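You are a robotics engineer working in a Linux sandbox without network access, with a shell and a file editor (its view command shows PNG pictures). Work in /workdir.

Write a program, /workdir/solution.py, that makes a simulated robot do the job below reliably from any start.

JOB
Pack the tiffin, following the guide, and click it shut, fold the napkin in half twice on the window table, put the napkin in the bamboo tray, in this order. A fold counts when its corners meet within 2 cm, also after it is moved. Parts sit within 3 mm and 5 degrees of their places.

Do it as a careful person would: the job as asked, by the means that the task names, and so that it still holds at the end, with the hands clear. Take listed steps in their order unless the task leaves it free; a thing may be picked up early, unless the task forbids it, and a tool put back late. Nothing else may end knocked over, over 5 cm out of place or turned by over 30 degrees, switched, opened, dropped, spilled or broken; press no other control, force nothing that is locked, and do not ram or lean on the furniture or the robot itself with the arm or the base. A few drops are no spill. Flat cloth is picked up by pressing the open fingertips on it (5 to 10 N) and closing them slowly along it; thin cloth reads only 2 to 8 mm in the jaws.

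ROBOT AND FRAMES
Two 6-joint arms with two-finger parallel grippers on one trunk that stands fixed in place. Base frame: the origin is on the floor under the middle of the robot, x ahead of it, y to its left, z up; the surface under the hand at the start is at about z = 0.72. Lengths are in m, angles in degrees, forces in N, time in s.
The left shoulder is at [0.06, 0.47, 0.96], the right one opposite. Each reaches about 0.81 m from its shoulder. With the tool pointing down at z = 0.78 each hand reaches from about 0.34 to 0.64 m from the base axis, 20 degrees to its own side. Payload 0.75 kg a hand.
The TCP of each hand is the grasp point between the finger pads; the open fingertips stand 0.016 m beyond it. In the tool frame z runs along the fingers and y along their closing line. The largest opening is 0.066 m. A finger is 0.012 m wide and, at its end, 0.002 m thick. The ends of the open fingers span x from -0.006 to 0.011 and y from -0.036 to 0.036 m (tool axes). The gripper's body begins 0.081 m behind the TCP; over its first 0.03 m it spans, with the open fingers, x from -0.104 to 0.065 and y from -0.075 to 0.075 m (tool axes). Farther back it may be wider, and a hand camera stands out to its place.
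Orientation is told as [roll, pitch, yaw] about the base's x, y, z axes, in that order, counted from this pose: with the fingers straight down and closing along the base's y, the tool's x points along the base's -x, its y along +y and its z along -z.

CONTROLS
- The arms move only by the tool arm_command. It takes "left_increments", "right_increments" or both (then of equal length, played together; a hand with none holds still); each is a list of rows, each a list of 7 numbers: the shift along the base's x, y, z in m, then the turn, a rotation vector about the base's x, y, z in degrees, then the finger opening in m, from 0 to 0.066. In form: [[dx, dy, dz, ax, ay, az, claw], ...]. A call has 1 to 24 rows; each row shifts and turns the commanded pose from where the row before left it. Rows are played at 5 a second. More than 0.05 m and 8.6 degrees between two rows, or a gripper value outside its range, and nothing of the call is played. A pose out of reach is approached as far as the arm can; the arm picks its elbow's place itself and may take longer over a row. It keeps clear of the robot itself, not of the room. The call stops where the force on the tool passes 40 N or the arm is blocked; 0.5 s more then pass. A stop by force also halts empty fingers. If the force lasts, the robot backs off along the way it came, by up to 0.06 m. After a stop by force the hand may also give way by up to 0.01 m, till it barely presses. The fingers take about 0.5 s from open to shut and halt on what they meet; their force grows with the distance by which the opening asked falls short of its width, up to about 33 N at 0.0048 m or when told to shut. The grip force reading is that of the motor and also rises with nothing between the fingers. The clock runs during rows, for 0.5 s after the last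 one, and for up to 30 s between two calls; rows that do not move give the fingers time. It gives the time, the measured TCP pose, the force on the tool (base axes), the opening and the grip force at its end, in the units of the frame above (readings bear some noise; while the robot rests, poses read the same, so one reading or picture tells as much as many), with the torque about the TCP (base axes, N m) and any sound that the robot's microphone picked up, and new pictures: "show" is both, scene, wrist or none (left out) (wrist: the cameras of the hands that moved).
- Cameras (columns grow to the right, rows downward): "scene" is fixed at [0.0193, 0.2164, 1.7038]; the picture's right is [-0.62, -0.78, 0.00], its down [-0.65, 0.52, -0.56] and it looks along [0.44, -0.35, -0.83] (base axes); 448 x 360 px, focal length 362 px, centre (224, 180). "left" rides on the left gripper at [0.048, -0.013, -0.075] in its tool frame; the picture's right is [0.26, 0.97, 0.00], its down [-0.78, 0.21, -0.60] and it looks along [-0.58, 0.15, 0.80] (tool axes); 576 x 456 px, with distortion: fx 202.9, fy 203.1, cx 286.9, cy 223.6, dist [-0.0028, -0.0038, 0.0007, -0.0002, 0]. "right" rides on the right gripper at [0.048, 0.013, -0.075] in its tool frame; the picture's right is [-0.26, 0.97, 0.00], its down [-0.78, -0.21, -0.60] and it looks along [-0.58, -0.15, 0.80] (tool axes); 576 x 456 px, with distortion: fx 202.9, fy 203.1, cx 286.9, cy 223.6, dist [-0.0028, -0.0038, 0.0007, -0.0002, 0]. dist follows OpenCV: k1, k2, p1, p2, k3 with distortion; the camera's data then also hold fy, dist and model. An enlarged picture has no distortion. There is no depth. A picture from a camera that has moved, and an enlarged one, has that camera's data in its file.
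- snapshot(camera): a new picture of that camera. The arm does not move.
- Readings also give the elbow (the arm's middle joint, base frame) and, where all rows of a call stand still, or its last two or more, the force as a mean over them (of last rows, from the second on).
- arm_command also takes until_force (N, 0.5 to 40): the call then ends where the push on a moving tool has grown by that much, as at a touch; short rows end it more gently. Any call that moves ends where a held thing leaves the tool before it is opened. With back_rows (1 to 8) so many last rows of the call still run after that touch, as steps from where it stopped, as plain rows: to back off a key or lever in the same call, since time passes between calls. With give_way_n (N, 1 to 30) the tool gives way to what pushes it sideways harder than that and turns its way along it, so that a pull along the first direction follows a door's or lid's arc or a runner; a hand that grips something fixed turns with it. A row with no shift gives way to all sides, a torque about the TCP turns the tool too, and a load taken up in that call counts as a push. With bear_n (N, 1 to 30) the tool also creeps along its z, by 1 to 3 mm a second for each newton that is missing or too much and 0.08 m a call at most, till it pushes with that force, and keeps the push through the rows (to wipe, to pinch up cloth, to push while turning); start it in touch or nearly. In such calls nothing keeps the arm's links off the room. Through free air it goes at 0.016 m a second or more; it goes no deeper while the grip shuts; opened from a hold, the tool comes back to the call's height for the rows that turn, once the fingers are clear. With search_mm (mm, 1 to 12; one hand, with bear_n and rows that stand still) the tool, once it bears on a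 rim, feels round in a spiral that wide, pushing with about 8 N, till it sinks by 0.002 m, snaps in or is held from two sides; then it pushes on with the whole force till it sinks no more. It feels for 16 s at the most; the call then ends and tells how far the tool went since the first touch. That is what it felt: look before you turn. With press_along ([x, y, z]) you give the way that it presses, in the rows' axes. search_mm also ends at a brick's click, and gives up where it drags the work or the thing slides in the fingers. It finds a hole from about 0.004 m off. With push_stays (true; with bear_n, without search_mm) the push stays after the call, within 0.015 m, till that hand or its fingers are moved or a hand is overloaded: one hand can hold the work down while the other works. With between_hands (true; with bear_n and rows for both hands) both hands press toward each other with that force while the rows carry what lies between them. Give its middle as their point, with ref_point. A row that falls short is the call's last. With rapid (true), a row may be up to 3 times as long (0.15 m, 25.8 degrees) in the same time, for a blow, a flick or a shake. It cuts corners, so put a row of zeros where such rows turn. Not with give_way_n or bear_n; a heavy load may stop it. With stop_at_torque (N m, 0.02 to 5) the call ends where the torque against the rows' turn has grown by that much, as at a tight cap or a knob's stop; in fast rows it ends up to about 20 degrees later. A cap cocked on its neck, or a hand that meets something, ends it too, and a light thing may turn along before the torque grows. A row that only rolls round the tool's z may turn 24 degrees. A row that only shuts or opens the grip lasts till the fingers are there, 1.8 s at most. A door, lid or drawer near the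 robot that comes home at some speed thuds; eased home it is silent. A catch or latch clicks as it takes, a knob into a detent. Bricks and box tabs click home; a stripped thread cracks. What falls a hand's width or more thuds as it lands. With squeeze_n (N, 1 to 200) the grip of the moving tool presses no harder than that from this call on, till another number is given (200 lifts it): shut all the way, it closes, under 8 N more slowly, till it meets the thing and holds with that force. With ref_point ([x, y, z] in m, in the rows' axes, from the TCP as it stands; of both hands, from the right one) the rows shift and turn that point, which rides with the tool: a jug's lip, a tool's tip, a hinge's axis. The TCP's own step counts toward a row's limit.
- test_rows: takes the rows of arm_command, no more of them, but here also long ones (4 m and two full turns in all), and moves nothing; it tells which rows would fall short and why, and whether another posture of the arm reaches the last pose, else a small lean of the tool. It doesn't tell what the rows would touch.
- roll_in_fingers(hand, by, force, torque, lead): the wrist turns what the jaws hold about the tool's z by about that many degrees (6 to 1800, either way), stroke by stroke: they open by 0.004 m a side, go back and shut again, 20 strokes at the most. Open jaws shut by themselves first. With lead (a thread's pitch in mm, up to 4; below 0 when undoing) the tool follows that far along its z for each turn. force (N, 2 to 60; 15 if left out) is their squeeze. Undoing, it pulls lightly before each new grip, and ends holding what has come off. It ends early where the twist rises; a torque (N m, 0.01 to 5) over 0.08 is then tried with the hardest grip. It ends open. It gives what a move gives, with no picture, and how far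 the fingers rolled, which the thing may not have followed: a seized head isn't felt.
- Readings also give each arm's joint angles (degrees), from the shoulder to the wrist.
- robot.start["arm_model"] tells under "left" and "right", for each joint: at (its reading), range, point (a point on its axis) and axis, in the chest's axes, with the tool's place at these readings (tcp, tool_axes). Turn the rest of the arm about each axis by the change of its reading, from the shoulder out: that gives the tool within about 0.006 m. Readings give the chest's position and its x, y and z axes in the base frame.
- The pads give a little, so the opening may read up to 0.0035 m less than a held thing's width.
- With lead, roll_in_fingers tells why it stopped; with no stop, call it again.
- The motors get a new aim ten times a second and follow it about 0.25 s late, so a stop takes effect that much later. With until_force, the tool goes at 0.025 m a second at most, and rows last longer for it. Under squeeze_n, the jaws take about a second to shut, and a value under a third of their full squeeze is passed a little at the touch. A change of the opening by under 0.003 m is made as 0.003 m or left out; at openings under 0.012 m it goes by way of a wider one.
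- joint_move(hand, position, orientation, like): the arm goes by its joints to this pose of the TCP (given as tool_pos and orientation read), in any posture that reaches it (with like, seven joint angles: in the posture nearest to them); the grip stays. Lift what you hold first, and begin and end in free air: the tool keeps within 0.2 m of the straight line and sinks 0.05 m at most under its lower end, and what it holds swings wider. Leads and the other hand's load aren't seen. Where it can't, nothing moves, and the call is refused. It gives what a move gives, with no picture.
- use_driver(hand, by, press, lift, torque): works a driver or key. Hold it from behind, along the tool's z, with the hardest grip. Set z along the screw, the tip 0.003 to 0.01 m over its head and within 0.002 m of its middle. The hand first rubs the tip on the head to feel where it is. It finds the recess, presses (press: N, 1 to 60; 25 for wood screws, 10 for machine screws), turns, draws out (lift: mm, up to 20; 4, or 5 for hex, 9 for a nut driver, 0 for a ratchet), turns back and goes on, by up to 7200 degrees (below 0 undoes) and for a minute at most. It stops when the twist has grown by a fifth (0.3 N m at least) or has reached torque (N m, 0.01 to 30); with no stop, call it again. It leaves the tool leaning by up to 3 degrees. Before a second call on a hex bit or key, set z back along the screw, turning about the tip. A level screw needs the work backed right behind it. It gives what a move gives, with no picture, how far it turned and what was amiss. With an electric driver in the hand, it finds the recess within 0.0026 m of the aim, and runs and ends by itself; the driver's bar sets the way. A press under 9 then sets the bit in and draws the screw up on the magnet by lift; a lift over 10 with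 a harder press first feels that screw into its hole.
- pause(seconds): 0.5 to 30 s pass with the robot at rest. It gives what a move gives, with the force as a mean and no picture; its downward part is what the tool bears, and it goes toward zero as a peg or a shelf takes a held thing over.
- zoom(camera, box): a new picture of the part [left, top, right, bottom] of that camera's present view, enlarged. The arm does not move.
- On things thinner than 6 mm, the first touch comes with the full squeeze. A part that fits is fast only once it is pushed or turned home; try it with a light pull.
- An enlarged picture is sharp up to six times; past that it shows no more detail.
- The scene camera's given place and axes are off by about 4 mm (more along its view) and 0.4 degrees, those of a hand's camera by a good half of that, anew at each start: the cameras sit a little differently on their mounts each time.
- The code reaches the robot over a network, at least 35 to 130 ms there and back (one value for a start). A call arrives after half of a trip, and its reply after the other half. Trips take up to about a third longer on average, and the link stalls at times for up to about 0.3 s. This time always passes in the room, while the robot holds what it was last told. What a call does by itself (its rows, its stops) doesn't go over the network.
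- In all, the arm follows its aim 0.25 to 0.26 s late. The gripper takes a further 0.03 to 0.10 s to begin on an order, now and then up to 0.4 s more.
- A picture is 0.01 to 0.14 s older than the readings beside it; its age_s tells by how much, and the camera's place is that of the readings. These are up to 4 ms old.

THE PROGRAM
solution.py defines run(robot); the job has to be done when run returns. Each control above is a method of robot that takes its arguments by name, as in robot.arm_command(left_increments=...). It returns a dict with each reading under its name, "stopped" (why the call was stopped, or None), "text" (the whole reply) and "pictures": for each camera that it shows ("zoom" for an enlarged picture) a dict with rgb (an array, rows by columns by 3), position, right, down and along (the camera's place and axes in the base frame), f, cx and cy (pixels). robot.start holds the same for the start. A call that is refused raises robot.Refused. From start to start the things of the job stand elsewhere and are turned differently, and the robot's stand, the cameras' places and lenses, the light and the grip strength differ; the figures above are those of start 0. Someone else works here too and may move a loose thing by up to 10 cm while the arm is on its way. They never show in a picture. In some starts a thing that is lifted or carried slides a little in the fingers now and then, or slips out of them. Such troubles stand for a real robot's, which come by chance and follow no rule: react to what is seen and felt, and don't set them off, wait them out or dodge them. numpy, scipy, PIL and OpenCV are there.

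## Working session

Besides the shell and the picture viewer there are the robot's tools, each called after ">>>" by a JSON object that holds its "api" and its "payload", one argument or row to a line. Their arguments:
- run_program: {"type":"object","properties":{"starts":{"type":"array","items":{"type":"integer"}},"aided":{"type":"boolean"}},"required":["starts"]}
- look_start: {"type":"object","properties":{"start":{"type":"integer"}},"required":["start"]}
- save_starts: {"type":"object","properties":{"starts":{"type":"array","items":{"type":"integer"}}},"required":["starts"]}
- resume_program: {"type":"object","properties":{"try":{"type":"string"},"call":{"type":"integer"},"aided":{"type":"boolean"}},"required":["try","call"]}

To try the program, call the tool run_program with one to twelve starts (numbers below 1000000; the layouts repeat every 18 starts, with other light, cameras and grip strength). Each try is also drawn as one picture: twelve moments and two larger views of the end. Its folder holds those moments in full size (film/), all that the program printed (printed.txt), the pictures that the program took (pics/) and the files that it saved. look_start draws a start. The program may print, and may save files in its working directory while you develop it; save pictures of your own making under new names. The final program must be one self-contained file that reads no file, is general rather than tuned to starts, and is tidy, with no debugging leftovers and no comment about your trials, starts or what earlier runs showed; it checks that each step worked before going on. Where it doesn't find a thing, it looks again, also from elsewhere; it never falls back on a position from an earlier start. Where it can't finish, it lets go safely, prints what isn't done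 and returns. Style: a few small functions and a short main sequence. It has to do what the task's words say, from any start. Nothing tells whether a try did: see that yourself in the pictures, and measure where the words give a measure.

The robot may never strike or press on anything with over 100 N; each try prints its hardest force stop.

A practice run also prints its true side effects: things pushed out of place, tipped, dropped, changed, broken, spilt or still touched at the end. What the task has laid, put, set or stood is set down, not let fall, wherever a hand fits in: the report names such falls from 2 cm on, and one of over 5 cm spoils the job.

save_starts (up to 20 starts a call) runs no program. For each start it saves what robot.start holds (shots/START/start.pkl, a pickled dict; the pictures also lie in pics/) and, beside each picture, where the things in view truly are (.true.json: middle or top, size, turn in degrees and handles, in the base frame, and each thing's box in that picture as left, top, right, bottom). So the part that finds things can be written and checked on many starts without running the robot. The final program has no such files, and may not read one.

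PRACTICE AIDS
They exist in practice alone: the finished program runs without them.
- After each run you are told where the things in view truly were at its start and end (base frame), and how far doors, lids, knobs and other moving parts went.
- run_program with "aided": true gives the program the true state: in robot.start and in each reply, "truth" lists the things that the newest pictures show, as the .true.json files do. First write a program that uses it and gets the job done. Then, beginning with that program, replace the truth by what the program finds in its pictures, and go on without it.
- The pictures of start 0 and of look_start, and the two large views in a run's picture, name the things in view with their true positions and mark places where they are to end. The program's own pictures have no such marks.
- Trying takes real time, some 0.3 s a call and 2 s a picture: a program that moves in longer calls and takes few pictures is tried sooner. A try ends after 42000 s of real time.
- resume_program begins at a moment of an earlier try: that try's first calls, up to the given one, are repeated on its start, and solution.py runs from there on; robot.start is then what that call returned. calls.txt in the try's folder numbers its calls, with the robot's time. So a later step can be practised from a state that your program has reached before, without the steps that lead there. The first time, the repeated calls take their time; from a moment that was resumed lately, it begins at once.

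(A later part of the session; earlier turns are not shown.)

>>> {"api": "run_program", "payload": {
  "starts": [1,5,11,14],
  "aided": true
}}

```text
start 1: the program ran to its end; ended at 391 s after 245 calls; force stops 0; side effects: none; picture: runs/114_start1/film.png
truly, at the start (base frame, m): yellow rice tin middle [0.578, -0.411, 0.752], turned -90.0 degrees; roti roll middle [0.342, -0.412, 0.739], turned 0.0 degrees; roti roll middle [0.402, -0.412, 0.739], turned 0.0 degrees; roti roll middle [0.455, -0.423, 0.739], turned 15.0 degrees; laddoo sweet middle [0.549, -0.202, 0.747], turned -90.0 degrees; laddoo sweet middle [0.549, -0.277, 0.747], turned -90.0 degrees; laddoo sweet middle [0.625, -0.17, 0.747], turned -158.0 degrees; laddoo sweet middle [0.641, -0.254, 0.747], turned -134.0 degrees; red tiffin tin middle [0.383, -0.549, 0.752], turned -90.0 degrees; green tiffin tin middle [0.469, -0.675, 0.755], turned -90.0 degrees; tiffin lid middle [0.568, -0.562, 0.744], turned -90.0 degrees; napkin middle [0.452, 0.172, 0.72], its own corners [[0.339, 0.326, 0.721], [0.299, 0.069, 0.721], [0.558, 0.025, 0.721], [0.598, 0.282, 0.722]], 100% lying open; tray top [0.415, -0.239, 0.733], turned -90.0 degrees; bamboo tray middle [0.415, -0.239, 0.739], turned -90.0 degrees; blue board middle [0.483, -0.437, 0.724], turned -90.0 degrees
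truly, at the end (base frame, m): yellow rice tin middle [0.578, -0.411, 0.752], turned -90.0 degrees; roti roll middle [0.342, -0.412, 0.739], turned 0.0 degrees; roti roll middle [0.402, -0.412, 0.739], turned 0.0 degrees; roti roll middle [0.455, -0.423, 0.739], turned 15.0 degrees; laddoo sweet middle [0.549, -0.202, 0.747], turned -90.0 degrees; laddoo sweet middle [0.549, -0.277, 0.747], turned -90.0 degrees; laddoo sweet middle [0.625, -0.17, 0.747], turned -158.0 degrees; laddoo sweet middle [0.641, -0.254, 0.747], turned -134.0 degrees; red tiffin tin middle [0.383, -0.549, 0.752], turned -90.0 degrees; green tiffin tin middle [0.469, -0.675, 0.755], turned -90.0 degrees; tiffin lid middle [0.568, -0.562, 0.744], turned -90.0 degrees; napkin middle [0.362, 0.243, 0.721], its own corners [[0.406, 0.377, 0.706], [0.438, 0.127, 0.721], [0.442, 0.125, 0.722], [0.406, 0.382, 0.721]], 53% lying open; tray top [0.415, -0.239, 0.733], turned -90.0 degrees; bamboo tray middle [0.415, -0.239, 0.739], turned -90.0 degrees; blue board middle [0.483, -0.437, 0.724], turned -90.0 degrees
near 0.266 box [452,170] [261,255] -9 box [439,89] [257,260] -12 l-4r-2 l+1 w 3.0 2.3 
  F1 [[1,2],[0,2]]
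box [418,9] [134,267] -162 table 350 0.5 15 slid [-8,3] [[0,2],[-1,3]] face 1.9 [[-1,2],[-1,3]] MISHAP the napkin's edge is not in sight
  !! t=276.1 ['stopped in row 2 (left hand): the force on the tool changed by as much as was asked; the commanded pose now li']
box [417,57] [132,259] -149 table 350 0.5 14 slid [-9,-21] [[0,0],[1,4]] slid [-5,14] [[-4,0],[2,4]] slid [-6,15] [[-5,0],[2,4]] MISHAP the napkin does not slide to the table's edge
box [363,242] [131,258] -172 box [363,243] [132,259] -172 table 352 -0.5 2 table 351 -0.5 2 TROUBLE the table's edge is not to be found

start 5: the program ran to its end; ended at 868 s after 572 calls; force stops 0; side effects: none; picture: runs/114_start5/film.png
truly, at the start (base frame, m): yellow rice tin middle [0.549, -0.444, 0.752], turned -105.0 degrees; roti roll middle [0.294, -0.465, 0.739], turned 0.0 degrees; roti roll middle [0.353, -0.445, 0.739], turned -95.0 degrees; roti roll middle [0.414, -0.465, 0.739], turned 0.0 degrees; laddoo sweet middle [0.514, -0.217, 0.747], turned 164.0 degrees; laddoo sweet middle [0.501, -0.33, 0.747], turned -90.0 degrees; laddoo sweet middle [0.569, -0.255, 0.747], turned -90.0 degrees; laddoo sweet middle [0.599, -0.312, 0.747], turned -76.0 degrees; red tiffin tin middle [0.335, -0.602, 0.752], turned -90.0 degrees; green tiffin tin middle [0.42, -0.728, 0.755], turned -90.0 degrees; tiffin lid middle [0.52, -0.615, 0.744], turned -90.0 degrees; napkin middle [0.371, 0.098, 0.72], its own corners [[0.254, 0.249, 0.721], [0.221, -0.009, 0.721], [0.481, -0.046, 0.721], [0.514, 0.212, 0.722]], 100% lying open; window table top [0.605, -0.45, 0.72], turned -90.0 degrees; tray top [0.367, -0.292, 0.733], turned -90.0 degrees; bamboo tray middle [0.367, -0.292, 0.739],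 turned -90.0 degrees; blue board middle [0.435, -0.49, 0.724], turned -90.0 degrees
truly, at the end (base frame, m): yellow rice tin middle [0.549, -0.444, 0.752], turned -105.0 degrees; roti roll middle [0.294, -0.465, 0.739], turned 0.0 degrees; roti roll middle [0.353, -0.445, 0.739], turned -95.0 degrees; roti roll middle [0.414, -0.465, 0.739], turned 0.0 degrees; laddoo sweet middle [0.514, -0.217, 0.747], turned 164.0 degrees; laddoo sweet middle [0.501, -0.33, 0.747], turned -90.0 degrees; laddoo sweet middle [0.569, -0.255, 0.747], turned -90.0 degrees; laddoo sweet middle [0.599, -0.312, 0.747], turned -76.0 degrees; red tiffin tin middle [0.335, -0.602, 0.752], turned -90.0 degrees; green tiffin tin middle [0.42, -0.728, 0.755], turned -90.0 degrees; tiffin lid middle [0.52, -0.615, 0.744], turned -90.0 degrees; napkin middle [0.343, 0.209, 0.719], its own corners [[0.385, 0.322, 0.692], [0.412, 0.092, 0.721], [0.422, 0.089, 0.722], [0.385, 0.323, 0.696]], 52% lying open; window table top [0.605, -0.45, 0.72], turned -90.0 degrees; tray top [0.367, -0.292, 0.733], turned -90.0 degrees; bamboo tray middle [0.367, -0.292, 0.739], turned -90.0 degrees; blue board middle [0.435, -0.49, 0.724], turned -90.0 degrees
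near 0.220 box [377,103] [258,255] -7 l-2r+1 w 2.4 2.7 
  F1 [[2,10],[2,10]]
box [414,17] [135,259] -158 table 301 1.0 17 slid [-5,0] [[3,10],[3,10]] face 1.9 [[2,10],[2,10]] MISHAP the napkin's edge is not in sight
  !! t=224.1 ['stopped in row 2 (left hand): the force on the tool changed by as much as was asked; the commanded pose now li']
box [416,58] [136,258] -149 table 301 1.0 17 slid [-6,-2] [[2,14],[4,10]] face 1.4 [[-3,9],[4,10]] MISHAP the napkin's edge is not in sight
box [416,56] [136,254] -148 table 301 1.0 18 slid [-8,-7] [[5,10],[4,10]] slid [-11,-5] [[1,9],[4,10]] face 0.0 [[-4,9],[4,10]] MISHAP the napkin's corner is not in the fingers
box [349,184] [135,260] -172 box [349,183] [136,258] -172 table 301 0.0 10 slid [-13,-8] [[0,9],[4,10]] slid [-14,-7] [[-1,8],[3,10]] slid [-1,0] [[-1,8],[4,10]] face 1.4 [[-9,5],[4,10]] MISHAP the napkin's edge is not in sight
box [414,56] [129,250] -149 box [416,59] [136,251] -149 table 301 1.0 16 slid [-5,-14] [[-2,6],[3,9]] slid [-8,-13] [[-3,5],[3,9]] slid [-10,-17] [[-3,5],[4,10]] MISHAP the napkin does not slide to the table's edge
box [347,180] [135,261] -174 box [347,178] [136,259] -174 table 301 0.0 13 slid [-13,-13] [[-4,4],[3,10]] slid [-1,3] [[-1,4],[4,10]] face 1.4 [[-4,5],[4,10]] MISHAP the napkin's edge is not in sight
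box [413,53] [130,252] -149 box [415,55] [135,253] -150 table 301 0.5 16 slid [-4,-32] [[5,2],[4,9]] slid [-5,10] [[-1,0],[5,10]] slid [-3,7] [[-1,0],[4,10]] MISHAP the napkin does not slide to the table's edge
box [351,197] [136,230] -174 box [350,203] [135,242] -173 TROUBLE the napkin does not let itself be folded

start 11: the program ran to its end; ended at 360 s after 238 calls; force stops 0; side effects: none; picture: runs/114_start11/film.png
truly, at the start (base frame, m): yellow rice tin middle [0.526, -0.451, 0.752], turned -93.0 degrees; roti roll middle [0.298, -0.412, 0.739], turned 3.0 degrees; roti roll middle [0.35, -0.441, 0.739], turned -3.0 degrees; roti roll middle [0.411, -0.468, 0.739], turned -149.0 degrees; laddoo sweet middle [0.513, -0.22, 0.747], turned 91.0 degrees; laddoo sweet middle [0.508, -0.284, 0.747], turned -31.0 degrees; laddoo sweet middle [0.577, -0.244, 0.747], turned -93.0 degrees; laddoo sweet middle [0.572, -0.319, 0.747], turned -93.0 degrees; red tiffin tin middle [0.323, -0.577, 0.752], turned -93.0 degrees; green tiffin tin middle [0.401, -0.708, 0.755], turned -93.0 degrees; tiffin lid middle [0.507, -0.601, 0.744], turned -93.0 degrees; napkin middle [0.433, 0.131, 0.72], its own corners [[0.308, 0.275, 0.721], [0.289, 0.016, 0.721], [0.551, -0.006, 0.721], [0.57, 0.253, 0.722]], 100% lying open; window table top [0.605, -0.45, 0.72], turned -90.0 degrees; tray top [0.373, -0.269, 0.733], turned -93.0 degrees; blue board middle [0.429, -0.471, 0.724], turned -93.0 degrees; bamboo tray middle [0.373, -0.269, 0.739], turned -93.0 degrees
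truly, at the end (base frame, m): yellow rice tin middle [0.526, -0.451, 0.752], turned -93.0 degrees; roti roll middle [0.298, -0.412, 0.739], turned 3.0 degrees; roti roll middle [0.35, -0.441, 0.739], turned -3.0 degrees; roti roll middle [0.411, -0.468, 0.739], turned -149.0 degrees; laddoo sweet middle [0.513, -0.22, 0.747], turned 91.0 degrees; laddoo sweet middle [0.508, -0.284, 0.747], turned -31.0 degrees; laddoo sweet middle [0.577, -0.244, 0.747], turned -93.0 degrees; laddoo sweet middle [0.572, -0.319, 0.747], turned -93.0 degrees; red tiffin tin middle [0.323, -0.577, 0.752], turned -93.0 degrees; green tiffin tin middle [0.401, -0.708, 0.755], turned -93.0 degrees; tiffin lid middle [0.507, -0.601, 0.744], turned -93.0 degrees; napkin middle [0.406, 0.084, 0.725], its own corners [[0.459, 0.103, 0.722], [0.53, 0.073, 0.721], [0.492, 0.001, 0.721], [0.412, 0.051, 0.722]], 39% lying open; window table top [0.605, -0.45, 0.72], turned -90.0 degrees; tray top [0.373, -0.269, 0.733], turned -93.0 degrees; bamboo tray middle [0.373, -0.269, 0.739], turned -93.0 degrees; blue board middle [0.429, -0.471, 0.724], turned -93.0 degrees
near 0.212 box [439,129] [259,260] -5 l-2r-2 w 0.3 2.1 MISHAP the napkin is not in the fingers
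  !! t=107.9 ['stopped in row 1 (right hand): the force on the tool changed by as much as was asked; the commanded pose now l']
box [441,126] [250,257] -8 l-2r-14 r-4 r-2 w 1.8 3.4 
  F1 [[39,1],[36,-71]]
box [415,13] [135,271] -155 table 296 0.0 18 slid [-5,4] [[37,0],[35,-71]] face 1.6 [[30,-3],[36,-71]] back -56 [[9,-1],[35,-72]] end 25 MISHAP the napkin's edge is not in sight
  !! t=326.4 ['stopped in row 6 (right hand): the force on the tool changed by as much as was asked; the commanded pose now l']
  !! t=342.2 ['stopped in row 5 (left hand): the force on the tool changed by as much as was asked; the commanded pose now li']
box [428,75] [144,184] -149 TROUBLE the napkin is crumpled

start 14: the program ran to its end; ended at 305 s after 195 calls; force stops 0; side effects: none; picture: runs/114_start14/film.png
truly, at the start (base frame, m): yellow rice tin middle [0.58, -0.415, 0.752], turned -90.0 degrees; roti roll middle [0.344, -0.415, 0.739], turned 0.0 degrees; roti roll middle [0.401, -0.389, 0.739], turned -39.0 degrees; roti roll middle [0.464, -0.415, 0.739], turned 0.0 degrees; laddoo sweet middle [0.551, -0.205, 0.747], turned -90.0 degrees; laddoo sweet middle [0.551, -0.28, 0.747], turned -90.0 degrees; laddoo sweet middle [0.622, -0.187, 0.747], turned -172.0 degrees; laddoo sweet middle [0.607, -0.252, 0.747], turned 122.0 degrees; red tiffin tin middle [0.385, -0.552, 0.752], turned -90.0 degrees; green tiffin tin middle [0.47, -0.678, 0.755], turned -90.0 degrees; tiffin lid middle [0.57, -0.565, 0.744], turned -90.0 degrees; napkin middle [0.516, 0.141, 0.72], its own corners [[0.357, 0.246, 0.721], [0.407, -0.009, 0.721], [0.666, 0.039, 0.721], [0.615, 0.294, 0.722]], 100% lying open; tray top [0.417, -0.242, 0.733], turned -90.0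 degrees; blue board middle [0.485, -0.44, 0.724], turned -90.0 degrees; bamboo tray middle [0.417, -0.242, 0.739], turned -90.0 degrees
truly, at the end (base frame, m): yellow rice tin middle [0.58, -0.415, 0.752], turned -90.0 degrees; roti roll middle [0.344, -0.415, 0.739], turned 0.0 degrees; roti roll middle [0.401, -0.389, 0.739], turned -39.0 degrees; roti roll middle [0.464, -0.415, 0.739], turned 0.0 degrees; laddoo sweet middle [0.551, -0.205, 0.747], turned -90.0 degrees; laddoo sweet middle [0.551, -0.28, 0.747], turned -90.0 degrees; laddoo sweet middle [0.622, -0.187, 0.747], turned -172.0 degrees; laddoo sweet middle [0.607, -0.252, 0.747], turned 122.0 degrees; red tiffin tin middle [0.385, -0.552, 0.752], turned -90.0 degrees; green tiffin tin middle [0.47, -0.678, 0.755], turned -90.0 degrees; tiffin lid middle [0.57, -0.565, 0.744], turned -90.0 degrees; napkin middle [0.436, 0.098, 0.723], its own corners [[0.319, 0.221, 0.721], [0.32, -0.039, 0.721], [0.578, 0.0, 0.721], [0.505, 0.249, 0.722]], 91% lying open; window table top [0.655, -0.4, 0.72], turned -90.0 degrees; tray top [0.417, -0.242, 0.733], turned -90.0 degrees; bamboo tray middle [0.417, -0.242, 0.739], turned -90.0 degrees; blue board middle [0.485, -0.44, 0.724], turned -90.0 degrees
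near 0.269 box [516,139] [262,255] 11 box [439,89] [259,260] 12 l-2r-1 w 3.2 0.0 MISHAP the napkin is not in the fingers
  !! t=143.9 ['stopped in row 1 (left hand): the force on the tool changed by as much as was asked; the commanded pose now li']
box [447,97] [243,256] 13 l-3r-3 l-0r-0 w 3.2 0.0 MISHAP the napkin is not in the fingers
box [441,96] [241,255] 13 l+3r-1 l+2 w 3.6 0.0 MISHAP the napkin is not in the fingers
box [437,99] [225,255] 9 TROUBLE the napkin is crumpled
```

```bash
cd /workdir; for s in 1 14 11; do python3 cm.py 114_start$s; done; cat mont.py lv.py | head -40
```

```text
114_start1 4r 6r 8r 10r 13r 15r 17r 19r 23l 25l 27l 29l 31l 35l 37l 59l 61l 65l 66r 75l 76r 89l 99l 105l 107l 109l 111l 128l 138lface 165r 179l 181l 183l 185l 201l 213l 224l 231l 233l 235l 237l 239l 241l 243l 245l
114_start14 4r 6r 8r 10r 13r 15r 18r 20r 24l 26l 28l 30l 32l 36l 38l 58l 60l 66l 67r 75l 76r 92l 94l 100l 101r 109l 110r 126l 127r 142l 144l 151l 152r 163l 164r 178l 193l 195l
114_start11 4r 6r 8r 10r 13r 15r 18r 20r 24l 26l 28l 30l 32l 36l 38l 42l 43r 54l 55r 71l 73l 80l 81r 87l 88r 104r 120r 131l 136l 138l 140l 142l 158l 168lface 195r 198r 214l 236l 238l
import sys,glob
from PIL import Image, ImageDraw
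def mont(fs,out='v/a.png',cols=3,w=448):
    ims=[Image.open(f).convert('RGB') if isinstance(f,str) else Image.fromarray(f) for f in fs]
    h=max(int(im.size[1]*w/im.size[0]) for im in ims)
    cols=min(cols,len(ims))
    W=Image.new('RGB',(w*cols,h*((len(ims)+cols-1)//cols)))
    for i,im in enumerate(ims):
        im=im.resize((w,int(im.size[1]*w/im.size[0])),Image.LANCZOS)
        if isinstance(fs[i],str): ImageDraw.Draw(im).text((3,3),fs[i].split('/')[-1],fill=(255,255,0))
        W.paste(im,((i%cols)*w,(i//cols)*h))
    W.save(out)
if __name__=='__main__':
    cols=int(sys.argv[1]); w=int(sys.argv[2])
    mont(sys.argv[3:],cols=cols,w=w)
import pickle,cv2,numpy as np,sys
rows=[]
for run in sys.argv[1:]:
    st=pickle.load(open(f'runs/{run}/state.pkl','rb')); L=[e for e in st['log'] if e['side']=='left']; k=max(i for i,e in enumerate(L) if e['tag']=='hump')
    rows.append(np.hstack([cv2.resize(e['pic']['rgb'][40:360,140:440,::-1],None,fx=1.1,fy=1.1) for e in L[k:k+5]]))
cv2.imwrite('v/a.png',np.vstack(rows))
```

```bash
cd /workdir; cat > vw.py <<'E'
"""vw.py RUN:idx,idx ... -> v/a.png (idx into the log of looks; cm.py lists them)"""
import pickle,cv2,numpy as np,sys,os
ims=[]; W=int(os.environ.get('W',350))
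for a in sys.argv[1:]:
    run,idx=a.split(':'); st=pickle.load(open(f'runs/{run}/state.pkl','rb'))
    for i in idx.split(','):
        e=st['log'][int(i)]; im=cv2.resize(np.ascontiguousarray(e['pic']['rgb'][...,::-1]),(W,W*456//576),interpolation=cv2.INTER_AREA); cv2.putText(im,f"{run[-7:]} {i}{e['side'][0]} {e['tag']}",(3,14),0,.5,(255,0,0),2); ims.append(im)
n=1400//W; cv2.imwrite('v/a.png',np.vstack([np.hstack((ims+[ims[0]*0]*n)[n*i:n*i+n]) for i in range((len(ims)+n-1)//n)]))
E
python3 vw.py 114_start14:17,18,19,20 114_start11:15,16,17,18,23,24,25,26 114_start1:28,29,30,36
```

```text
(no output)
```

View /workdir/v/a.png

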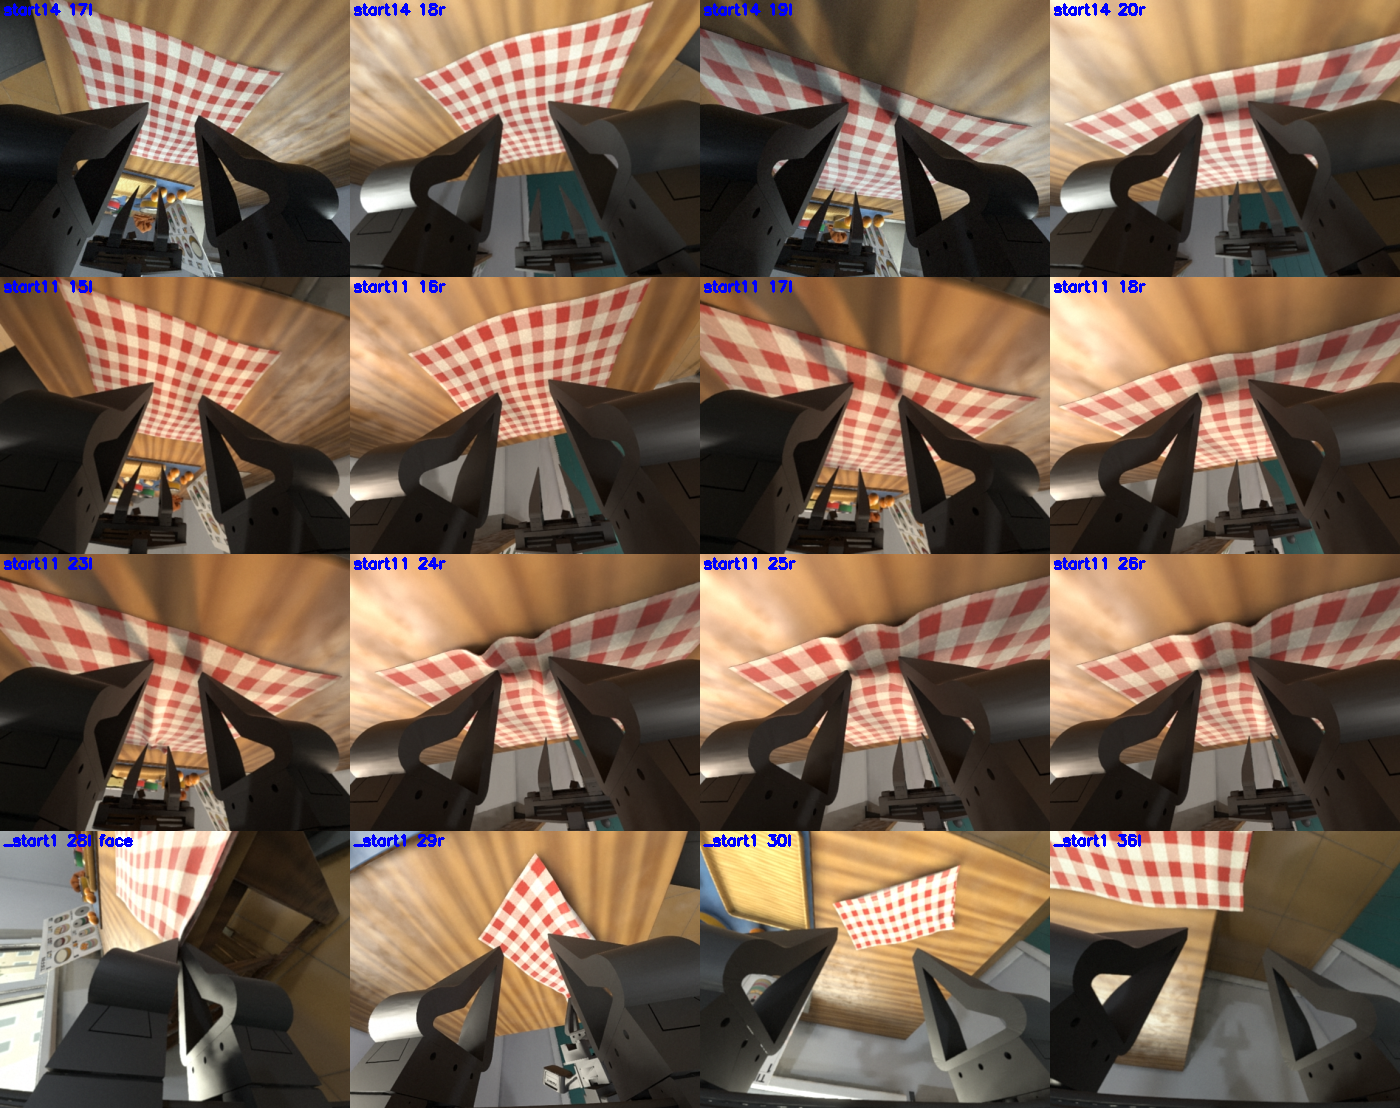

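```bash
cd /workdir; cat > an11.py <<'E'
import pickle,numpy as np,runpy,sys
G=runpy.run_path('lib.py'); globals().update({k:v for k,v in G.items() if not k.startswith('__')}); D=np.radians
np.set_printoptions(suppress=True,precision=1,linewidth=200)
for run in sys.argv[1:]:
    st=pickle.load(open('runs/%s/state.pkl'%run,'rb'))
    class Rb: start=dict(pickle.load(open('shots/10/start.pkl','rb')),arm_model=st['model'])
    A={s:Arm(Rb,s) for s in('left','right')}
    for s in A: A[s].offsets,A[s].mount=st[s[0].upper()]; print(run,s,np.degrees(A[s].offsets),A[s].mount[:3]*1e3,np.degrees(A[s].mount[3:]))
    for i,e in enumerate(st['log']):
        a=A[e['side']]; a.q=e['q']
        if a.tip[2]<.735 and e['width']>.03: print('  ',i,e['side'][0],a.tip*1e3,'tilt %.1f'%np.degrees(a.rot[2,1]),'lean %.0f'%np.degrees(np.arccos(-a.rot[2,2])),np.degrees(a.q).round())
E
python3 an11.py 114_start14 114_start11 114_start1 114_start5 100_start14 100_start11; sed -n 60,80p runs/114_start14/calls.txt
```

```text
114_start14 left [-1.6  0.  -0.2  2.5  2.5  1. ] [-0.1  2.6  1.5] [ 0.2 -0.1 -0. ]
114_start14 right [ 0.8  0.7 -1.1 -0.7 -1.1 -1.7] [-1.  -1.6  0.4] [-0.3 -0.1 -0. ]
   19 l [416.2 190.  721.9] tilt 0.3 lean 13 [ 36.  37. 104.  14.  28. -58.]
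   20 r [454.7  -7.6 723.7] tilt -0.7 lean 18 [ 44.  61.  52.  18.  59. -63.]
   25 l [435.  196.1 721.7] tilt 0.5 lean 13 [ 34.  38. 101.  14.  30. -59.]
   26 r [464.3   2.  724.2] tilt -0.1 lean 29 [ 40.  62.  54.  33.  55. -76.]
   27 l [434.7 198.7 722. ] tilt 0.2 lean 13 [ 34.  38. 101.  14.  30. -59.]
   28 r [466.4   1.2 724.6] tilt -0.4 lean 30 [ 40.  62.  54.  33.  54. -76.]
   33 l [427.4 197.3 721.9] tilt 0.5 lean 13 [ 35.  37. 103.  14.  29. -57.]
   34 r [460.3  -1.4 724.5] tilt -0.7 lean 27 [ 41.  61.  55.  30.  55. -75.]
   35 l [425.1 195.3 721.7] tilt 0.2 lean 13 [ 35.  37. 103.  14.  29. -57.]
114_start11 left [-1.  -0.1 -0.5  3.3 -1.  -2. ] [ 1.4 -1.2  0.6] [ 0.2 -0.1 -0.1]
114_start11 right [ 0.2  0.4 -0.8 -1.9  0.4  0.2] [-1.2 -1.2  3.8] [-0.2 -0.1  0. ]
   17 l [446.4 227.3 723.5] tilt 0.7 lean 13 [ 28.  39. 100.  15.  39. -80.]
   18 r [424.9  28.2 722.8] tilt -0.1 lean 18 [ 50.  61.  54.  15.  51. -41.]
   23 l [451.5 222.7 723.6] tilt 0.3 lean 13 [ 28.  40.  97.  15.  42. -82.]
   24 r [438.4  27.2 722.9] tilt -0.1 lean 16 [ 50.  63.  48.  12.  55. -37.]
   25 r [447.1  28.  722.8] tilt -0.3 lean 17 [ 49.  65.  45.  12.  56. -37.]
   26 r [447.   27.9 722.6] tilt -0.3 lean 17 [ 49.  65.  45.  12.  56. -38.]
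114_start1 left [-1.  -0.5  0.2  1.7  1.1 -1.8] [-1.5 -1.5 -1.3] [ 0.1 -0.1 -0. ]
114_start1 right [ 0.6  0.1 -0.5 -1.   0.1  0.8] [ 0.5 -1.2 -0.3] [-0.1 -0.   0. ]
   19 l [452.  188.  723.5] tilt 0.3 lean 13 [ 32.  43.  90.  16.  42. -81.]
   20 r [411.2  -8.3 722.9] tilt -0.1 lean 13 [ 50.  55.  66.   9.  48. -34.]
   21 l [456.9 186.3 723.5] tilt 0.6 lean 13 [ 32.  44.  89.  15.  43. -81.]
114_start5 left [-0.2  0.2 -0.3 -0.4 -0.2 -2.3] [ 5.7  0.8 -2.5] [ 0.1  0.  -0. ]
114_start5 right [-1.7 -0.2  0.1  4.5 -1.1 -2.3] [-1.3 -1.8  4. ] [-0.  -0.1  0. ]
   17 l [386.8 199.8 721.7] tilt 0.4 lean 13 [ 35.  35. 108.  21.  33. -77.]
   18 r [362.4   3.2 720.8] tilt -0.3 lean 14 [ 57.  51.  73.   4.  45. -30.]
100_start14 left [-1.5  0.1 -0.2  2.4  2.5  1.2] [-0.3  2.7  1.3] [ 0.2 -0.1 -0.1]
100_start14 right [ 0.8  0.5 -0.8 -0.7 -1.4 -1.7] [-1.1 -1.6  0.2] [-0.3 -0.1  0. ]
   19 l [399.9 183.1 721.5] tilt 0.4 lean 14 [ 38.  36. 106.  17.  27. -62.]
   20 r [428.8  -9.5 723.8] tilt -0.1 lean 14 [ 47.  59.  57.  13.  58. -56.]
   27 l [429.5  55.6 722.8] tilt -0.3 lean 16 [44. 61. 53. 14. 68. 69.]
   28 l [429.5  55.6 722.8] tilt -0.3 lean 16 [44. 61. 53. 14. 68. 69.]
   31 r [344.4   0.6 724.2] tilt -0.5 lean 16 [  61.   46.   83.  -12.   38. -141.]
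   32 r [343.9   1.6 723.8] tilt -0.2 lean 16 [  61.   47.   83.  -12.   38. -140.]
   33 r [343.9   1.6 723.8] tilt -0.2 lean 16 [  61.   47.   83.  -12.   38. -140.]
100_start11 left [-0.9 -0.2 -0.4  3.1 -1.1 -2. ] [ 1.1 -1.2  1. ] [ 0.2 -0.  -0.1]
100_start11 right [ 0.2  0.2 -0.5 -1.9  0.3  0.3] [-1.3 -1.3  3.9] [-0.2 -0.1  0. ]
   17 l [443.9 230.2 723.9] tilt 0.4 lean 12 [ 28.  38. 100.  15.  39. -79.]
   18 r [429.9  32.1 723.9] tilt -0.1 lean 19 [ 50.  62.  52.  15.  51. -42.]
   19 l [449.1 229.1 724. ] tilt 0.3 lean 13 [ 28.  39.  99.  15.  40. -80.]
   20 r [423.5  28.2 723.6] tilt -0.3 lean 18 [ 51.  60.  54.  14.  51. -41.]
   27 l [433.5  60.  725.4] tilt -0.6 lean 15 [42. 61. 53. 13. 72. 71.]
   28 l [433.5  60.  725.4] tilt -0.6 lean 15 [42. 61. 53. 13. 72. 71.]
   32 l [434.3  58.6 725.4] tilt -0.6 lean 16 [42. 61. 53. 13. 72. 71.]
   33 l [428.9  65.  725.6] tilt -0.3 lean 15 [42. 59. 57. 13. 70. 71.]
   34 l [430.4  63.6 725.5] tilt -0.6 lean 15 [42. 60. 56. 13. 70. 71.]
   35 l [430.4  63.6 725.5] tilt -0.6 lean 15 [42. 60. 56. 13. 70. 71.]
   36 l [429.9  63.  725.4] tilt -0.3 lean 15 [42. 60. 56. 13. 71. 71.]
   38 r [354.2   7.7 724.4] tilt -0.1 lean 17 [  61.   48.   80.  -12.   37. -142.]
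   39 r [353.4  11.6 724.5] tilt -0.3 lean 18 [  62.   48.   80.  -12.   36. -142.]
   40 r [353.4  11.6 724.5] tilt -0.3 lean 18 [  62.   48.   80.  -12.   36. -142.]
   43 r [354.6   6.2 724.1] tilt 0.0 lean 17 [  61.   48.   80.  -11.   38. -143.]
   44 r [358.3   0.8 723.9] tilt -0.4 lean 17 [  60.   48.   81.  -11.   37. -143.]
   45 r [359.3  -3.  724.1] tilt -0.4 lean 17 [  60.   47.   82.  -10.   36. -144.]
   46 r [359.3  -3.  724.1] tilt -0.4 lean 17 [  60.   47.   82.  -10.   36. -144.]
60 109.1 s snapshot
61 110.8 s arm_command
62 115.4 s arm_command
63 117.0 s arm_command
64 117.9 s arm_command
65 118.7 s arm_command
66 118.8 s snapshot
67 118.9 s snapshot
68 120.2 s arm_command
69 121.0 s arm_command
70 121.8 s arm_command
71 122.6 s arm_command
72 123.4 s arm_command
73 125.8 s arm_command
74 127.1 s arm_command
75 127.2 s snapshot
76 127.3 s snapshot
77 135.6 s arm_command
78 135.7 s snapshot
79 135.8 s zoom
80 137.8 s arm_command
```

```bash
cd /workdir; cat src/40_calib.py
```

```text
# ---------------------------------------------------------------- calibration

class Plan:
    """A grid on the table; pictures are laid on it as seen from above."""

    def __init__(self, centre, half, cell):
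        half = np.broadcast_to(half, 2)
        self.cell = cell
        self.xy = np.stack(np.meshgrid(*[c + np.arange(-h, h, cell) for c, h in zip(centre, half)], indexing="ij"), -1)

    def lay(self, view, image, z):
        """An image on this grid at level z, and where the view really sees it."""
        pixels = np.float32(view.project(np.dstack([self.xy, np.broadcast_to(z, self.xy.shape[:2])])))
        return [cv2.remap(np.float32(layer), pixels, None, cv2.INTER_LINEAR) for layer in (image, view.free)]

    def stencil(self, half, yaw=0.0):
        """Coordinates along and across a heading, on a patch of this grid."""
        steps = np.arange(-int(half / self.cell), int(half / self.cell) + 1) * self.cell
        x, y = np.meshgrid(steps, steps, indexing="ij")
        return x * np.cos(yaw) + y * np.sin(yaw), y * np.cos(yaw) - x * np.sin(yaw)

    def best(self, score):
        index = np.unravel_index(score.argmax(), score.shape)
        return self.xy[index], float(score[index])


def mean_under(image, shape):
    return cv2.filter2D(np.float32(image), -1, np.float32(shape / np.abs(shape).sum()), borderType=cv2.BORDER_CONSTANT)


def find_board(view):
    """The board's x, y and turn, to a centimetre or so, or None."""
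    plan, found = Plan((0.5, -0.3), (0.45, 0.8), 0.005), []
    warmth, seen = plan.lay(view, view.warmth(), BOARD_Z)
    blue = seen * (warmth < -0.12)
    for yaw in np.radians(np.arange(-30, 31, 2)):
        along, across = plan.stencil(0.4, yaw)
        beyond = np.maximum(np.abs(along) - BOARD_HALF[0], np.abs(across) - BOARD_HALF[1])
        score = mean_under(blue - 0.2 * seen * (warmth > 0.1), beyond < 0) - mean_under(blue, (beyond > 0) & (beyond < 0.04))
        xy, value = plan.best(score)
        found.append((value, *xy, yaw))
    return np.array(max(found)[1:]) if max(found)[0] > 0.1 else None


def on_board(board, points):
    return points @ turn(board[2] * UP).T + at(board, 0)


def board_marks(view, board, reach):
    """Points on the board's outline in its own axes, the pixels that show them, and their normals."""
    points, found, across = [], [], []
    warmth, tint, inside = view.warmth(), view.tints()[..., 0], view.project(at(board, BOARD_Z))
    camera = (view.pos - at(board, 0)) @ turn(board[2] * UP)
    for axis, side in ((0, -1), (0, 1), (1, -1), (1, 1)):
        along = np.arange(0.01 - BOARD_HALF[1 - axis], BOARD_HALF[1 - axis], 0.008)
        edge = np.full((len(along), 3), TABLE_Z if side * camera[axis] > BOARD_HALF[axis] else BOARD_Z)
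        edge[:, axis], edge[:, 1 - axis] = side * BOARD_HALF[axis], along
        pixels = view.project(on_board(board, edge))
        outward = normals(pixels, inside)
        pixels, clear = find_edges(np.clip(warmth, -0.15, 0.15) if reach > 8 else tint, pixels, outward, reach, 0.1)
        for step in (-5, -3, 3, 5):
            beside = pixels + step * outward
            clear &= (np.sign(step) * sample(warmth, beside) > 0.04) & (sample(view.free, beside) > 0.5)
        points.append(edge[clear]), found.append(pixels[clear]), across.append(outward[clear])
    return np.vstack(points), np.vstack(found), np.vstack(across)


def disc(radius):
    return cv2.getStructuringElement(cv2.MORPH_ELLIPSE, (2 * int(radius) + 1,) * 2)


def check_marks(view):
    """The pixels of the middles of the napkin's red checks."""
    plan = Plan((0.42, 0.1), 0.27, 0.001)
    rgb, seen = plan.lay(view, view.rgb, TABLE_Z)
    tone = cv2.GaussianBlur((rgb @ [1, -2, 1]) / (rgb.sum(2) + 20), (0, 0), 4)
    clear = cv2.erode(np.uint8(seen > 0.5), disc(11), borderValue=0) > 0
    i, j = np.nonzero(clear & (tone == cv2.dilate(tone, disc(10))) & (tone > np.maximum(0.08, cv2.erode(tone, disc(16)) + 0.06)))
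    sides = np.array([[tone[i + 2, j], tone[i, j + 2]], [tone[i - 2, j], tone[i, j - 2]]])
    points = np.c_[plan.xy[i, j] + 0.001 * ((sides[0] - sides[1]) / (2 * tone[i, j] - sides.sum(0))).T, np.full(len(i), TABLE_Z)]
    return view.project(points[np.linalg.norm(points - view.pos, axis=1) < 2 * (view.pos[2] - TABLE_Z)])


def calibrate(views, board, reaches=(30, 20, 12, 6, 3, 3)):
    """Fit the arms' joint offsets, their cameras' mounts and the board's place to these views.

    They show the board's edges and the fingers; some also show the same checks of the napkin.
    """
    arms = list(dict.fromkeys(view.arm for view in views))
    spread = np.r_[0.02, 0.02, 0.05, np.tile(np.r_[np.radians([1.5, 1.5, 1.5, 3, 3, 3]), [0.002] * 6], len(arms))]
    x = np.r_[board, *[np.r_[arm.offsets, arm.mount] for arm in arms]]
    first, readings = np.r_[board, np.zeros(len(x) - 3)], [view.arm.forward(view.q)[0] for view in views]

    def place(x):
        for arm, values in zip(arms, x[3:].reshape(-1, 2, 6)):
            arm.offsets, arm.mount = values
        for view in views:
            view.place(view.arm.offsets, view.arm.mount)
        return np.vstack([view.ground(pixels, TABLE_Z + 0.001)[:, :2] for view, pixels in zip(views, checks)])

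    def misfit(x):
        spots = place(x)
        misses = [(spots[pairs[:, 0]] - spots[pairs[:, 1]]).ravel() / 0.005]
        for view, (rim, fingers) in zip(views, marks):
            for points, (_, pixels, outward) in ((on_board(x[:3], rim[0]), rim), (view.from_tool(fingers[0]), fingers)):
                misses.append(((view.project(points) - pixels) * outward).sum(1))
        miss, strays = np.concatenate(misses), np.ravel([view.tcp for view in views]) - np.ravel(readings)
        return np.r_[(x - first) / spread, strays / 0.006, miss / (1 + (8 * miss / reach) ** 2) ** 0.25]

    for reach in reaches:
        checks = [check_marks(view) if reach < 8 and len(arms) > 1 else np.zeros((0, 2)) for view in views]
        pairs = cKDTree(place(x)).query_pairs(0.012, output_type="ndarray")
        marks = [(board_marks(view, x[:3], reach), finger_marks(view, min(reach, 12))) for view in views]
        x = least_squares(misfit, x, x_scale=spread, max_nfev=12).x
    return x[:3], sum(len(rim[0]) for rim, _ in marks), float(np.median(np.abs(misfit(x))))
```

```bash
cd /workdir; ls runs/114_start14/film runs/114_start14/pics | head -70; head -c 600 runs/100_start14/printed.txt; echo; python3 cm.py 100_start14; sed -n 62,76p runs/100_start14/calls.txt; diff <(sed -n '/^def pinch_layer/,/^def /p;/^def press_on/,/^def stroke/p' runs/100_start14/solution.py) <(sed -n '/^def pinch_layer/,/^def /p;/^def press_on/,/^def stroke/p' solution.py)
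```

```text
runs/114_start14/film:
00_0s.png
01_14s.png
02_40s.png
03_60s.png
04_90s.png
05_109s.png
06_136s.png
07_155s.png
08_183s.png
09_220s.png
10_258s.png
11_305s.png

runs/114_start14/pics:
000_left.json
000_left.png
000_right.json
000_right.png
000_scene.json
000_scene.png
002_scene.json
002_scene.png
004_right.json
004_right.png
007_right.json
007_right.png
009_right.json
009_right.png
012_right.json
012_right.png
016_right.json
016_right.png
018_right.json
018_right.png
022_right.json
022_right.png
025_right.json
025_right.png
030_left.json
030_left.png
032_left.json
032_left.png
035_left.json
035_left.png
037_left.json
037_left.png
040_left.json
040_left.png
045_left.json
045_left.png
047_left.json
047_left.png
071_left.json
071_left.png
074_left.json
074_left.png
081_left.json
081_left.png
082_right.json
082_right.png
091_left.json
091_left.png
092_right.json
092_right.png
095_scene.json
095_scene.png
096_zoom.json
096_zoom.png
111_left.json
{'RIN': 0.057} calib 278 0.27
calibL 512 0.19
box [516,140] [262,255] 11 ph [-2, 10] rest [-87,-59] rest [-15,-6] rest [1,2] rest [1,2] box [419,87] [257,258] 9 l-1r-1 w 2.0 2.8 w 2.0 1.6 hang [[-4],[5]] left [[1,-10],[14,-9]] MAX1 17 t=149
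box [396,36] [132,266] -147 l-1 g [8,9,10,10] left [7,10,18,16] w 2.0 r+3 r+2 w 2.4 right [-1,-2,-3,-2] w 2.4 w 2.0 2.0 hang [[19,-23,-17,21],[49,-65,-50,66],[16,-16,-16,16]] left [[-17,-13,30,1],[62,-70,-60,68]] MAX2 139 t=242

100_start14 17rright 19rright 22lleft 24lleft 26lleft 28lleft 30lleft 32l 34l 52l 54l 58l 59r 66l 67r 72llifted 73rlifted 88r 90r 94l 95r 104l 105lpress 107lg 112lleft 120r 135r 136rpress 138rright 144llifted 145rlifted
62 113.5 s arm_command
63 114.2 s arm_command
64 116.6 s arm_command
65 117.8 s arm_command
66 117.9 s snapshot
67 118.1 s snapshot
68 127.7 s arm_command
69 129.2 s arm_command
70 130.4 s arm_command
71 131.2 s arm_command
72 131.3 s snapshot
73 131.4 s snapshot
74 135.5 s arm_command
75 135.6 s snapshot
76 135.7 s zoom
1,2c1,2
< def press_on(poses):
<     """Set the open fingertips on the cloth at these poses, both pressing alike."""
---
> def press_on(poses, push=PRESS, level=True):
>     """Set the open fingertips on the cloth at these poses; level ones press alike."""
6,8c6,8
<     DEBUG("above", poses)
<     play({arm: [[*-creep[arm] / 9, 0, 0, 0, arm.opening]] * 9 for arm in poses}, **PRESS)
<     play({arm: [levelling(arm)] + [[0] * 6 + [arm.opening]] * 2 for arm in poses}, **PRESS)
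---
>     play({arm: [[*-creep[arm] / 9, 0, 0, 0, arm.opening]] * 9 for arm in poses}, **push)
>     if level:
>         play({arm: [levelling(arm)] + [[0] * 6 + [arm.opening]] * 2 for arm in poses}, **push)
36c36
< def pinch_raised(arm):
---
> def carry(holds, ahead, places, step=0.02):
```

View /workdir/runs/114_start14/m.png

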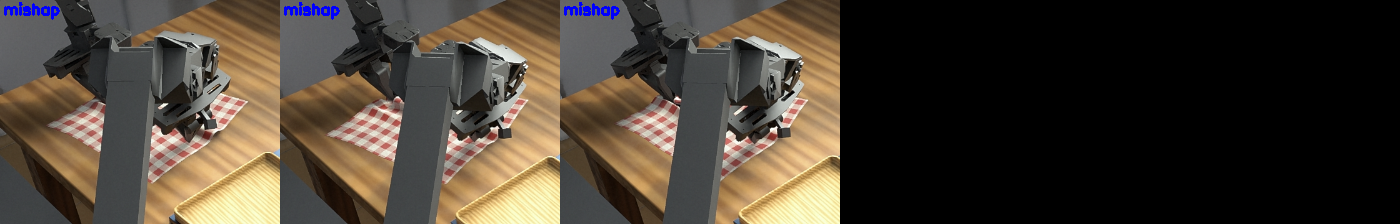

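```bash
cd /workdir; W=466 python3 vw.py 114_start14:21,26,28 114_start11:19,21,22; python3 - <<'E'
import pickle,numpy as np
for r in ('114_start14','114_start11'):
    st=pickle.load(open(f'runs/{r}/state.pkl','rb'))
    for i,e in enumerate(st['log']):
        n=[o for o in e['truth'] if o['name']=='napkin']
        if n and 15<=i<=(36 if '14' in r[5:] else 28): print(r,i,e['side'][0],(np.array(n[0]['own_corners'])[:,:2]*1e3).round().astype(int).tolist(),n[0]['top_z'])
E
```

```text
114_start14 15 l [[281, 192], [331, -64], [590, -15], [539, 240]] 0.722
114_start14 16 l [[281, 192], [331, -64], [590, -15], [539, 240]] 0.722
114_start14 17 l [[281, 192], [331, -64], [590, -15], [539, 240]] 0.722
114_start14 18 r [[281, 192], [331, -64], [590, -15], [539, 240]] 0.722
114_start14 19 l [[282, 193], [333, -63], [590, -16], [539, 239]] 0.722
114_start14 20 r [[282, 193], [333, -63], [590, -16], [539, 239]] 0.722
114_start14 21 l [[304, 205], [342, -53], [598, 2], [523, 251]] 0.734
114_start14 22 l [[304, 205], [342, -53], [598, 2], [523, 251]] 0.734
114_start14 23 l [[304, 205], [342, -53], [598, 2], [523, 251]] 0.734
114_start14 24 r [[304, 205], [342, -53], [598, 2], [523, 251]] 0.734
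114_start14 25 l [[304, 205], [344, -53], [599, 1], [524, 250]] 0.734
114_start14 26 r [[304, 205], [344, -53], [599, 1], [524, 250]] 0.734
114_start14 27 l [[302, 203], [344, -55], [598, 2], [522, 250]] 0.735
114_start14 28 r [[302, 203], [344, -55], [598, 2], [522, 250]] 0.735
114_start14 29 l [[299, 204], [337, -54], [593, 4], [515, 250]] 0.734
114_start14 30 l [[299, 204], [337, -54], [593, 4], [515, 250]] 0.734
114_start14 31 l [[299, 204], [337, -54], [593, 4], [515, 250]] 0.734
114_start14 32 r [[299, 204], [337, -54], [593, 4], [515, 250]] 0.734
114_start14 33 l [[299, 203], [339, -54], [593, 3], [516, 250]] 0.735
114_start14 34 r [[299, 203], [339, -54], [593, 3], [516, 250]] 0.735
114_start14 35 l [[299, 203], [339, -54], [594, 5], [514, 252]] 0.735
114_start14 36 l [[319, 221], [320, -39], [578, 0], [505, 249]] 0.745
114_start11 15 l [[308, 275], [289, 16], [551, -6], [570, 253]] 0.722
114_start11 16 r [[308, 275], [289, 16], [551, -6], [570, 253]] 0.722
114_start11 17 l [[310, 275], [292, 15], [551, -6], [569, 253]] 0.722
114_start11 18 r [[310, 275], [292, 15], [551, -6], [569, 253]] 0.722
114_start11 19 l [[317, 276], [294, 16], [533, -17], [576, 240]] 0.734
114_start11 20 l [[317, 276], [294, 16], [533, -17], [576, 240]] 0.734
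114_start11 21 l [[317, 276], [294, 16], [533, -17], [576, 240]] 0.734
114_start11 22 r [[317, 276], [294, 16], [533, -17], [576, 240]] 0.734
114_start11 23 l [[317, 276], [295, 16], [537, -15], [577, 242]] 0.732
114_start11 24 r [[317, 276], [295, 16], [537, -15], [577, 242]] 0.732
114_start11 25 r [[318, 276], [292, 17], [539, -16], [577, 241]] 0.729
114_start11 26 r [[318, 277], [290, 18], [538, -17], [577, 240]] 0.729
114_start11 27 l [[409, 174], [531, -57], [477, -115], [423, 138]] 0.744
114_start11 28 l [[409, 174], [531, -57], [477, -115], [423, 138]] 0.744
```

View /workdir/v/a.png

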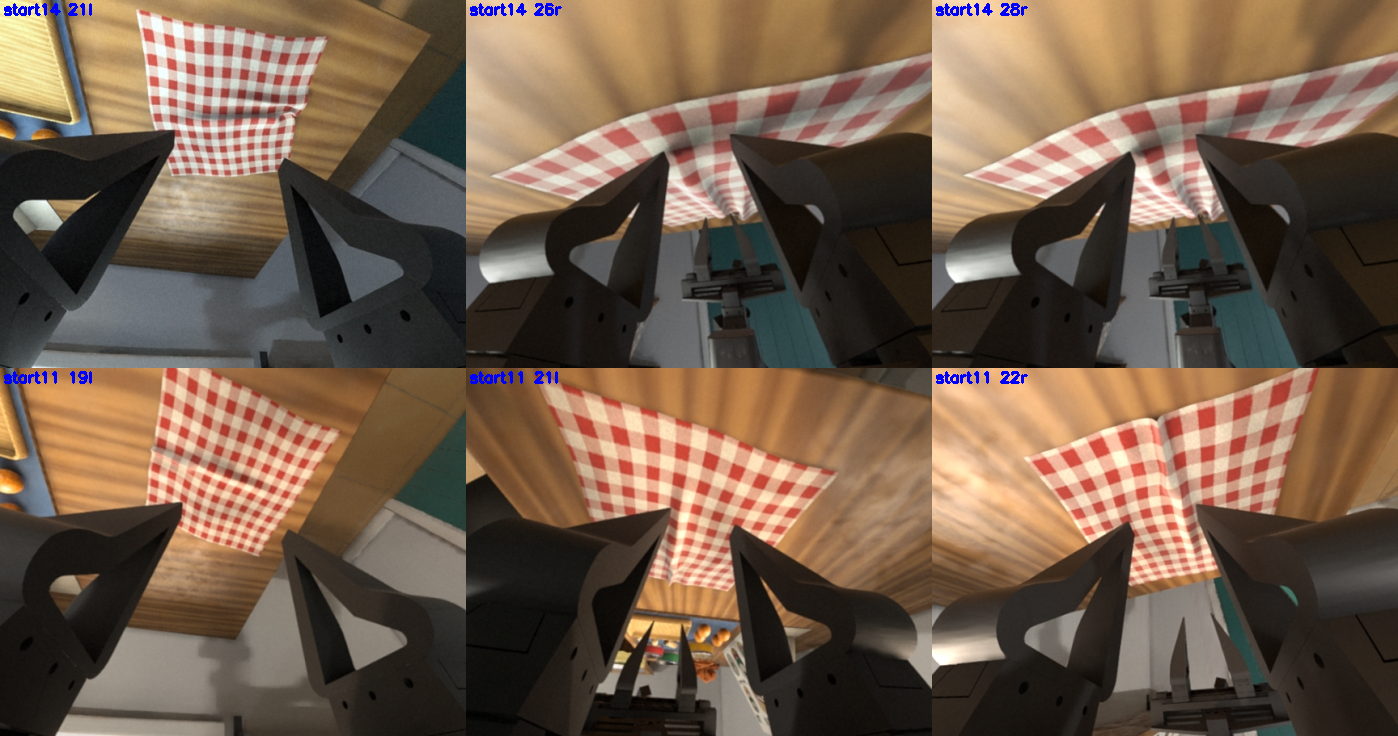

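```bash
cd /workdir; cat t45.py; cat runs/101*/printed.txt | cut -c1-400
```

```text
CASES={19:(P(.386,.033,TABLE_Z),-149),28:(P(.390,.036,TABLE_Z),-148),18:(P(.383,.031,TABLE_Z),-149)}
S=19
def run(robot):
    d=Dev(robot,'/workdir/data/s89_%d.pkl'%S); L,R=d.L,d.R; globals().update(DEBUG=lambda t,*a:None)
    if DRY: globals().update(stripes=lambda *a:0); Cloth.recentre=lambda s,b:b.middle; L.move(P(.33,.3,.96),hand_pose(.5))
    R.move(P(.33,-.3,.95)); an=D(CASES[S][1]); box=Box(CASES[S][0],np.array([.13,.26]),an,turn(an*UP).T[:2]); (inward,across),back=box.axes,box.angle+np.pi
    w=L.opening=.046; pose=hover({L:L.reaching(box.middle-.04*inward,hand_pose(back,.27,an),an+np.pi/2)},box,across)[L]
    tilt=lambda:np.degrees(L.rot[2,1]*np.sign(L.rot[:,1]@across))
    def show(): T=np.array(L.reply['left_ft_torque']); Tt=T-np.cross(L.rot@TIP,L.force); print('%.1f:%.2f/%.1f'%(tilt(),Tt@inward,(L.tip[2]-.72)*1e3),end=' ')
    def rock(t,f,n=3,**o):
        spin=D(t)*inward; play({L:[[*np.cross(L.rot@TIP,spin),*np.degrees(spin),w]]+[[0]*6+[w]]*n},**dict(PRESS,bear_n=f,**o)); show()
    press_on({L:pose}); show()
    for f in (9,20):
        print('\nF',f,end=' ')
        for t in [0,1,1,1,-1,-1,-1,-1,-1,-1,1,1,1]: rock(t,f)
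        print(L.force,L.tip)
    for t in (3,-3):
        print('\ngive',t,end=' '); rock(t,15)
        for _ in range(3): rock(0,15,8,give_way_n=8)
        print(L.tip)
0.4:0.13/2.9 
F 9 0.4:0.17/2.9 0.9:-0.71/2.8 1.8:-0.40/3.3 2.8:-0.79/3.7 2.4:0.10/3.6 1.4:0.08/3.2 0.4:0.15/3.0 -0.5:0.52/3.0 -1.6:0.63/3.2 -2.4:0.56/3.6 -1.5:-0.07/3.1 -0.5:-0.12/2.8 0.2:-0.60/2.7 [ 7.6 -5.7 13. ] [0.422 0.054 0.723]

F 20 0.7:-0.60/2.8 1.7:-0.89/3.3 2.5:-0.94/3.3 4.0:-0.91/4.0 3.6:-0.21/4.0 2.2:-0.20/3.5 1.4:-0.14/3.2 0.5:-0.11/2.8 -0.4:0.51/2.6 -1.1:0.69/2.7 -0.5:-0.16/2.6 0.5:-0.90/2.8 1.3:-0.91/3.0 [ 5.9 -5.  21.7] [0.426 0.05  0.723]

give 3 4.4:-0.76/4.5 4.4:-0.52/4.6 4.4:-0.49/4.5 4.4:-0.59/4.5 [0.425 0.051 0.725]

give -3 1.6:-0.29/3.7 1.6:-0.20/3.7 1.6:-0.10/3.7 1.6:-0.13/3.6 [0.425 0.051 0.724]
```

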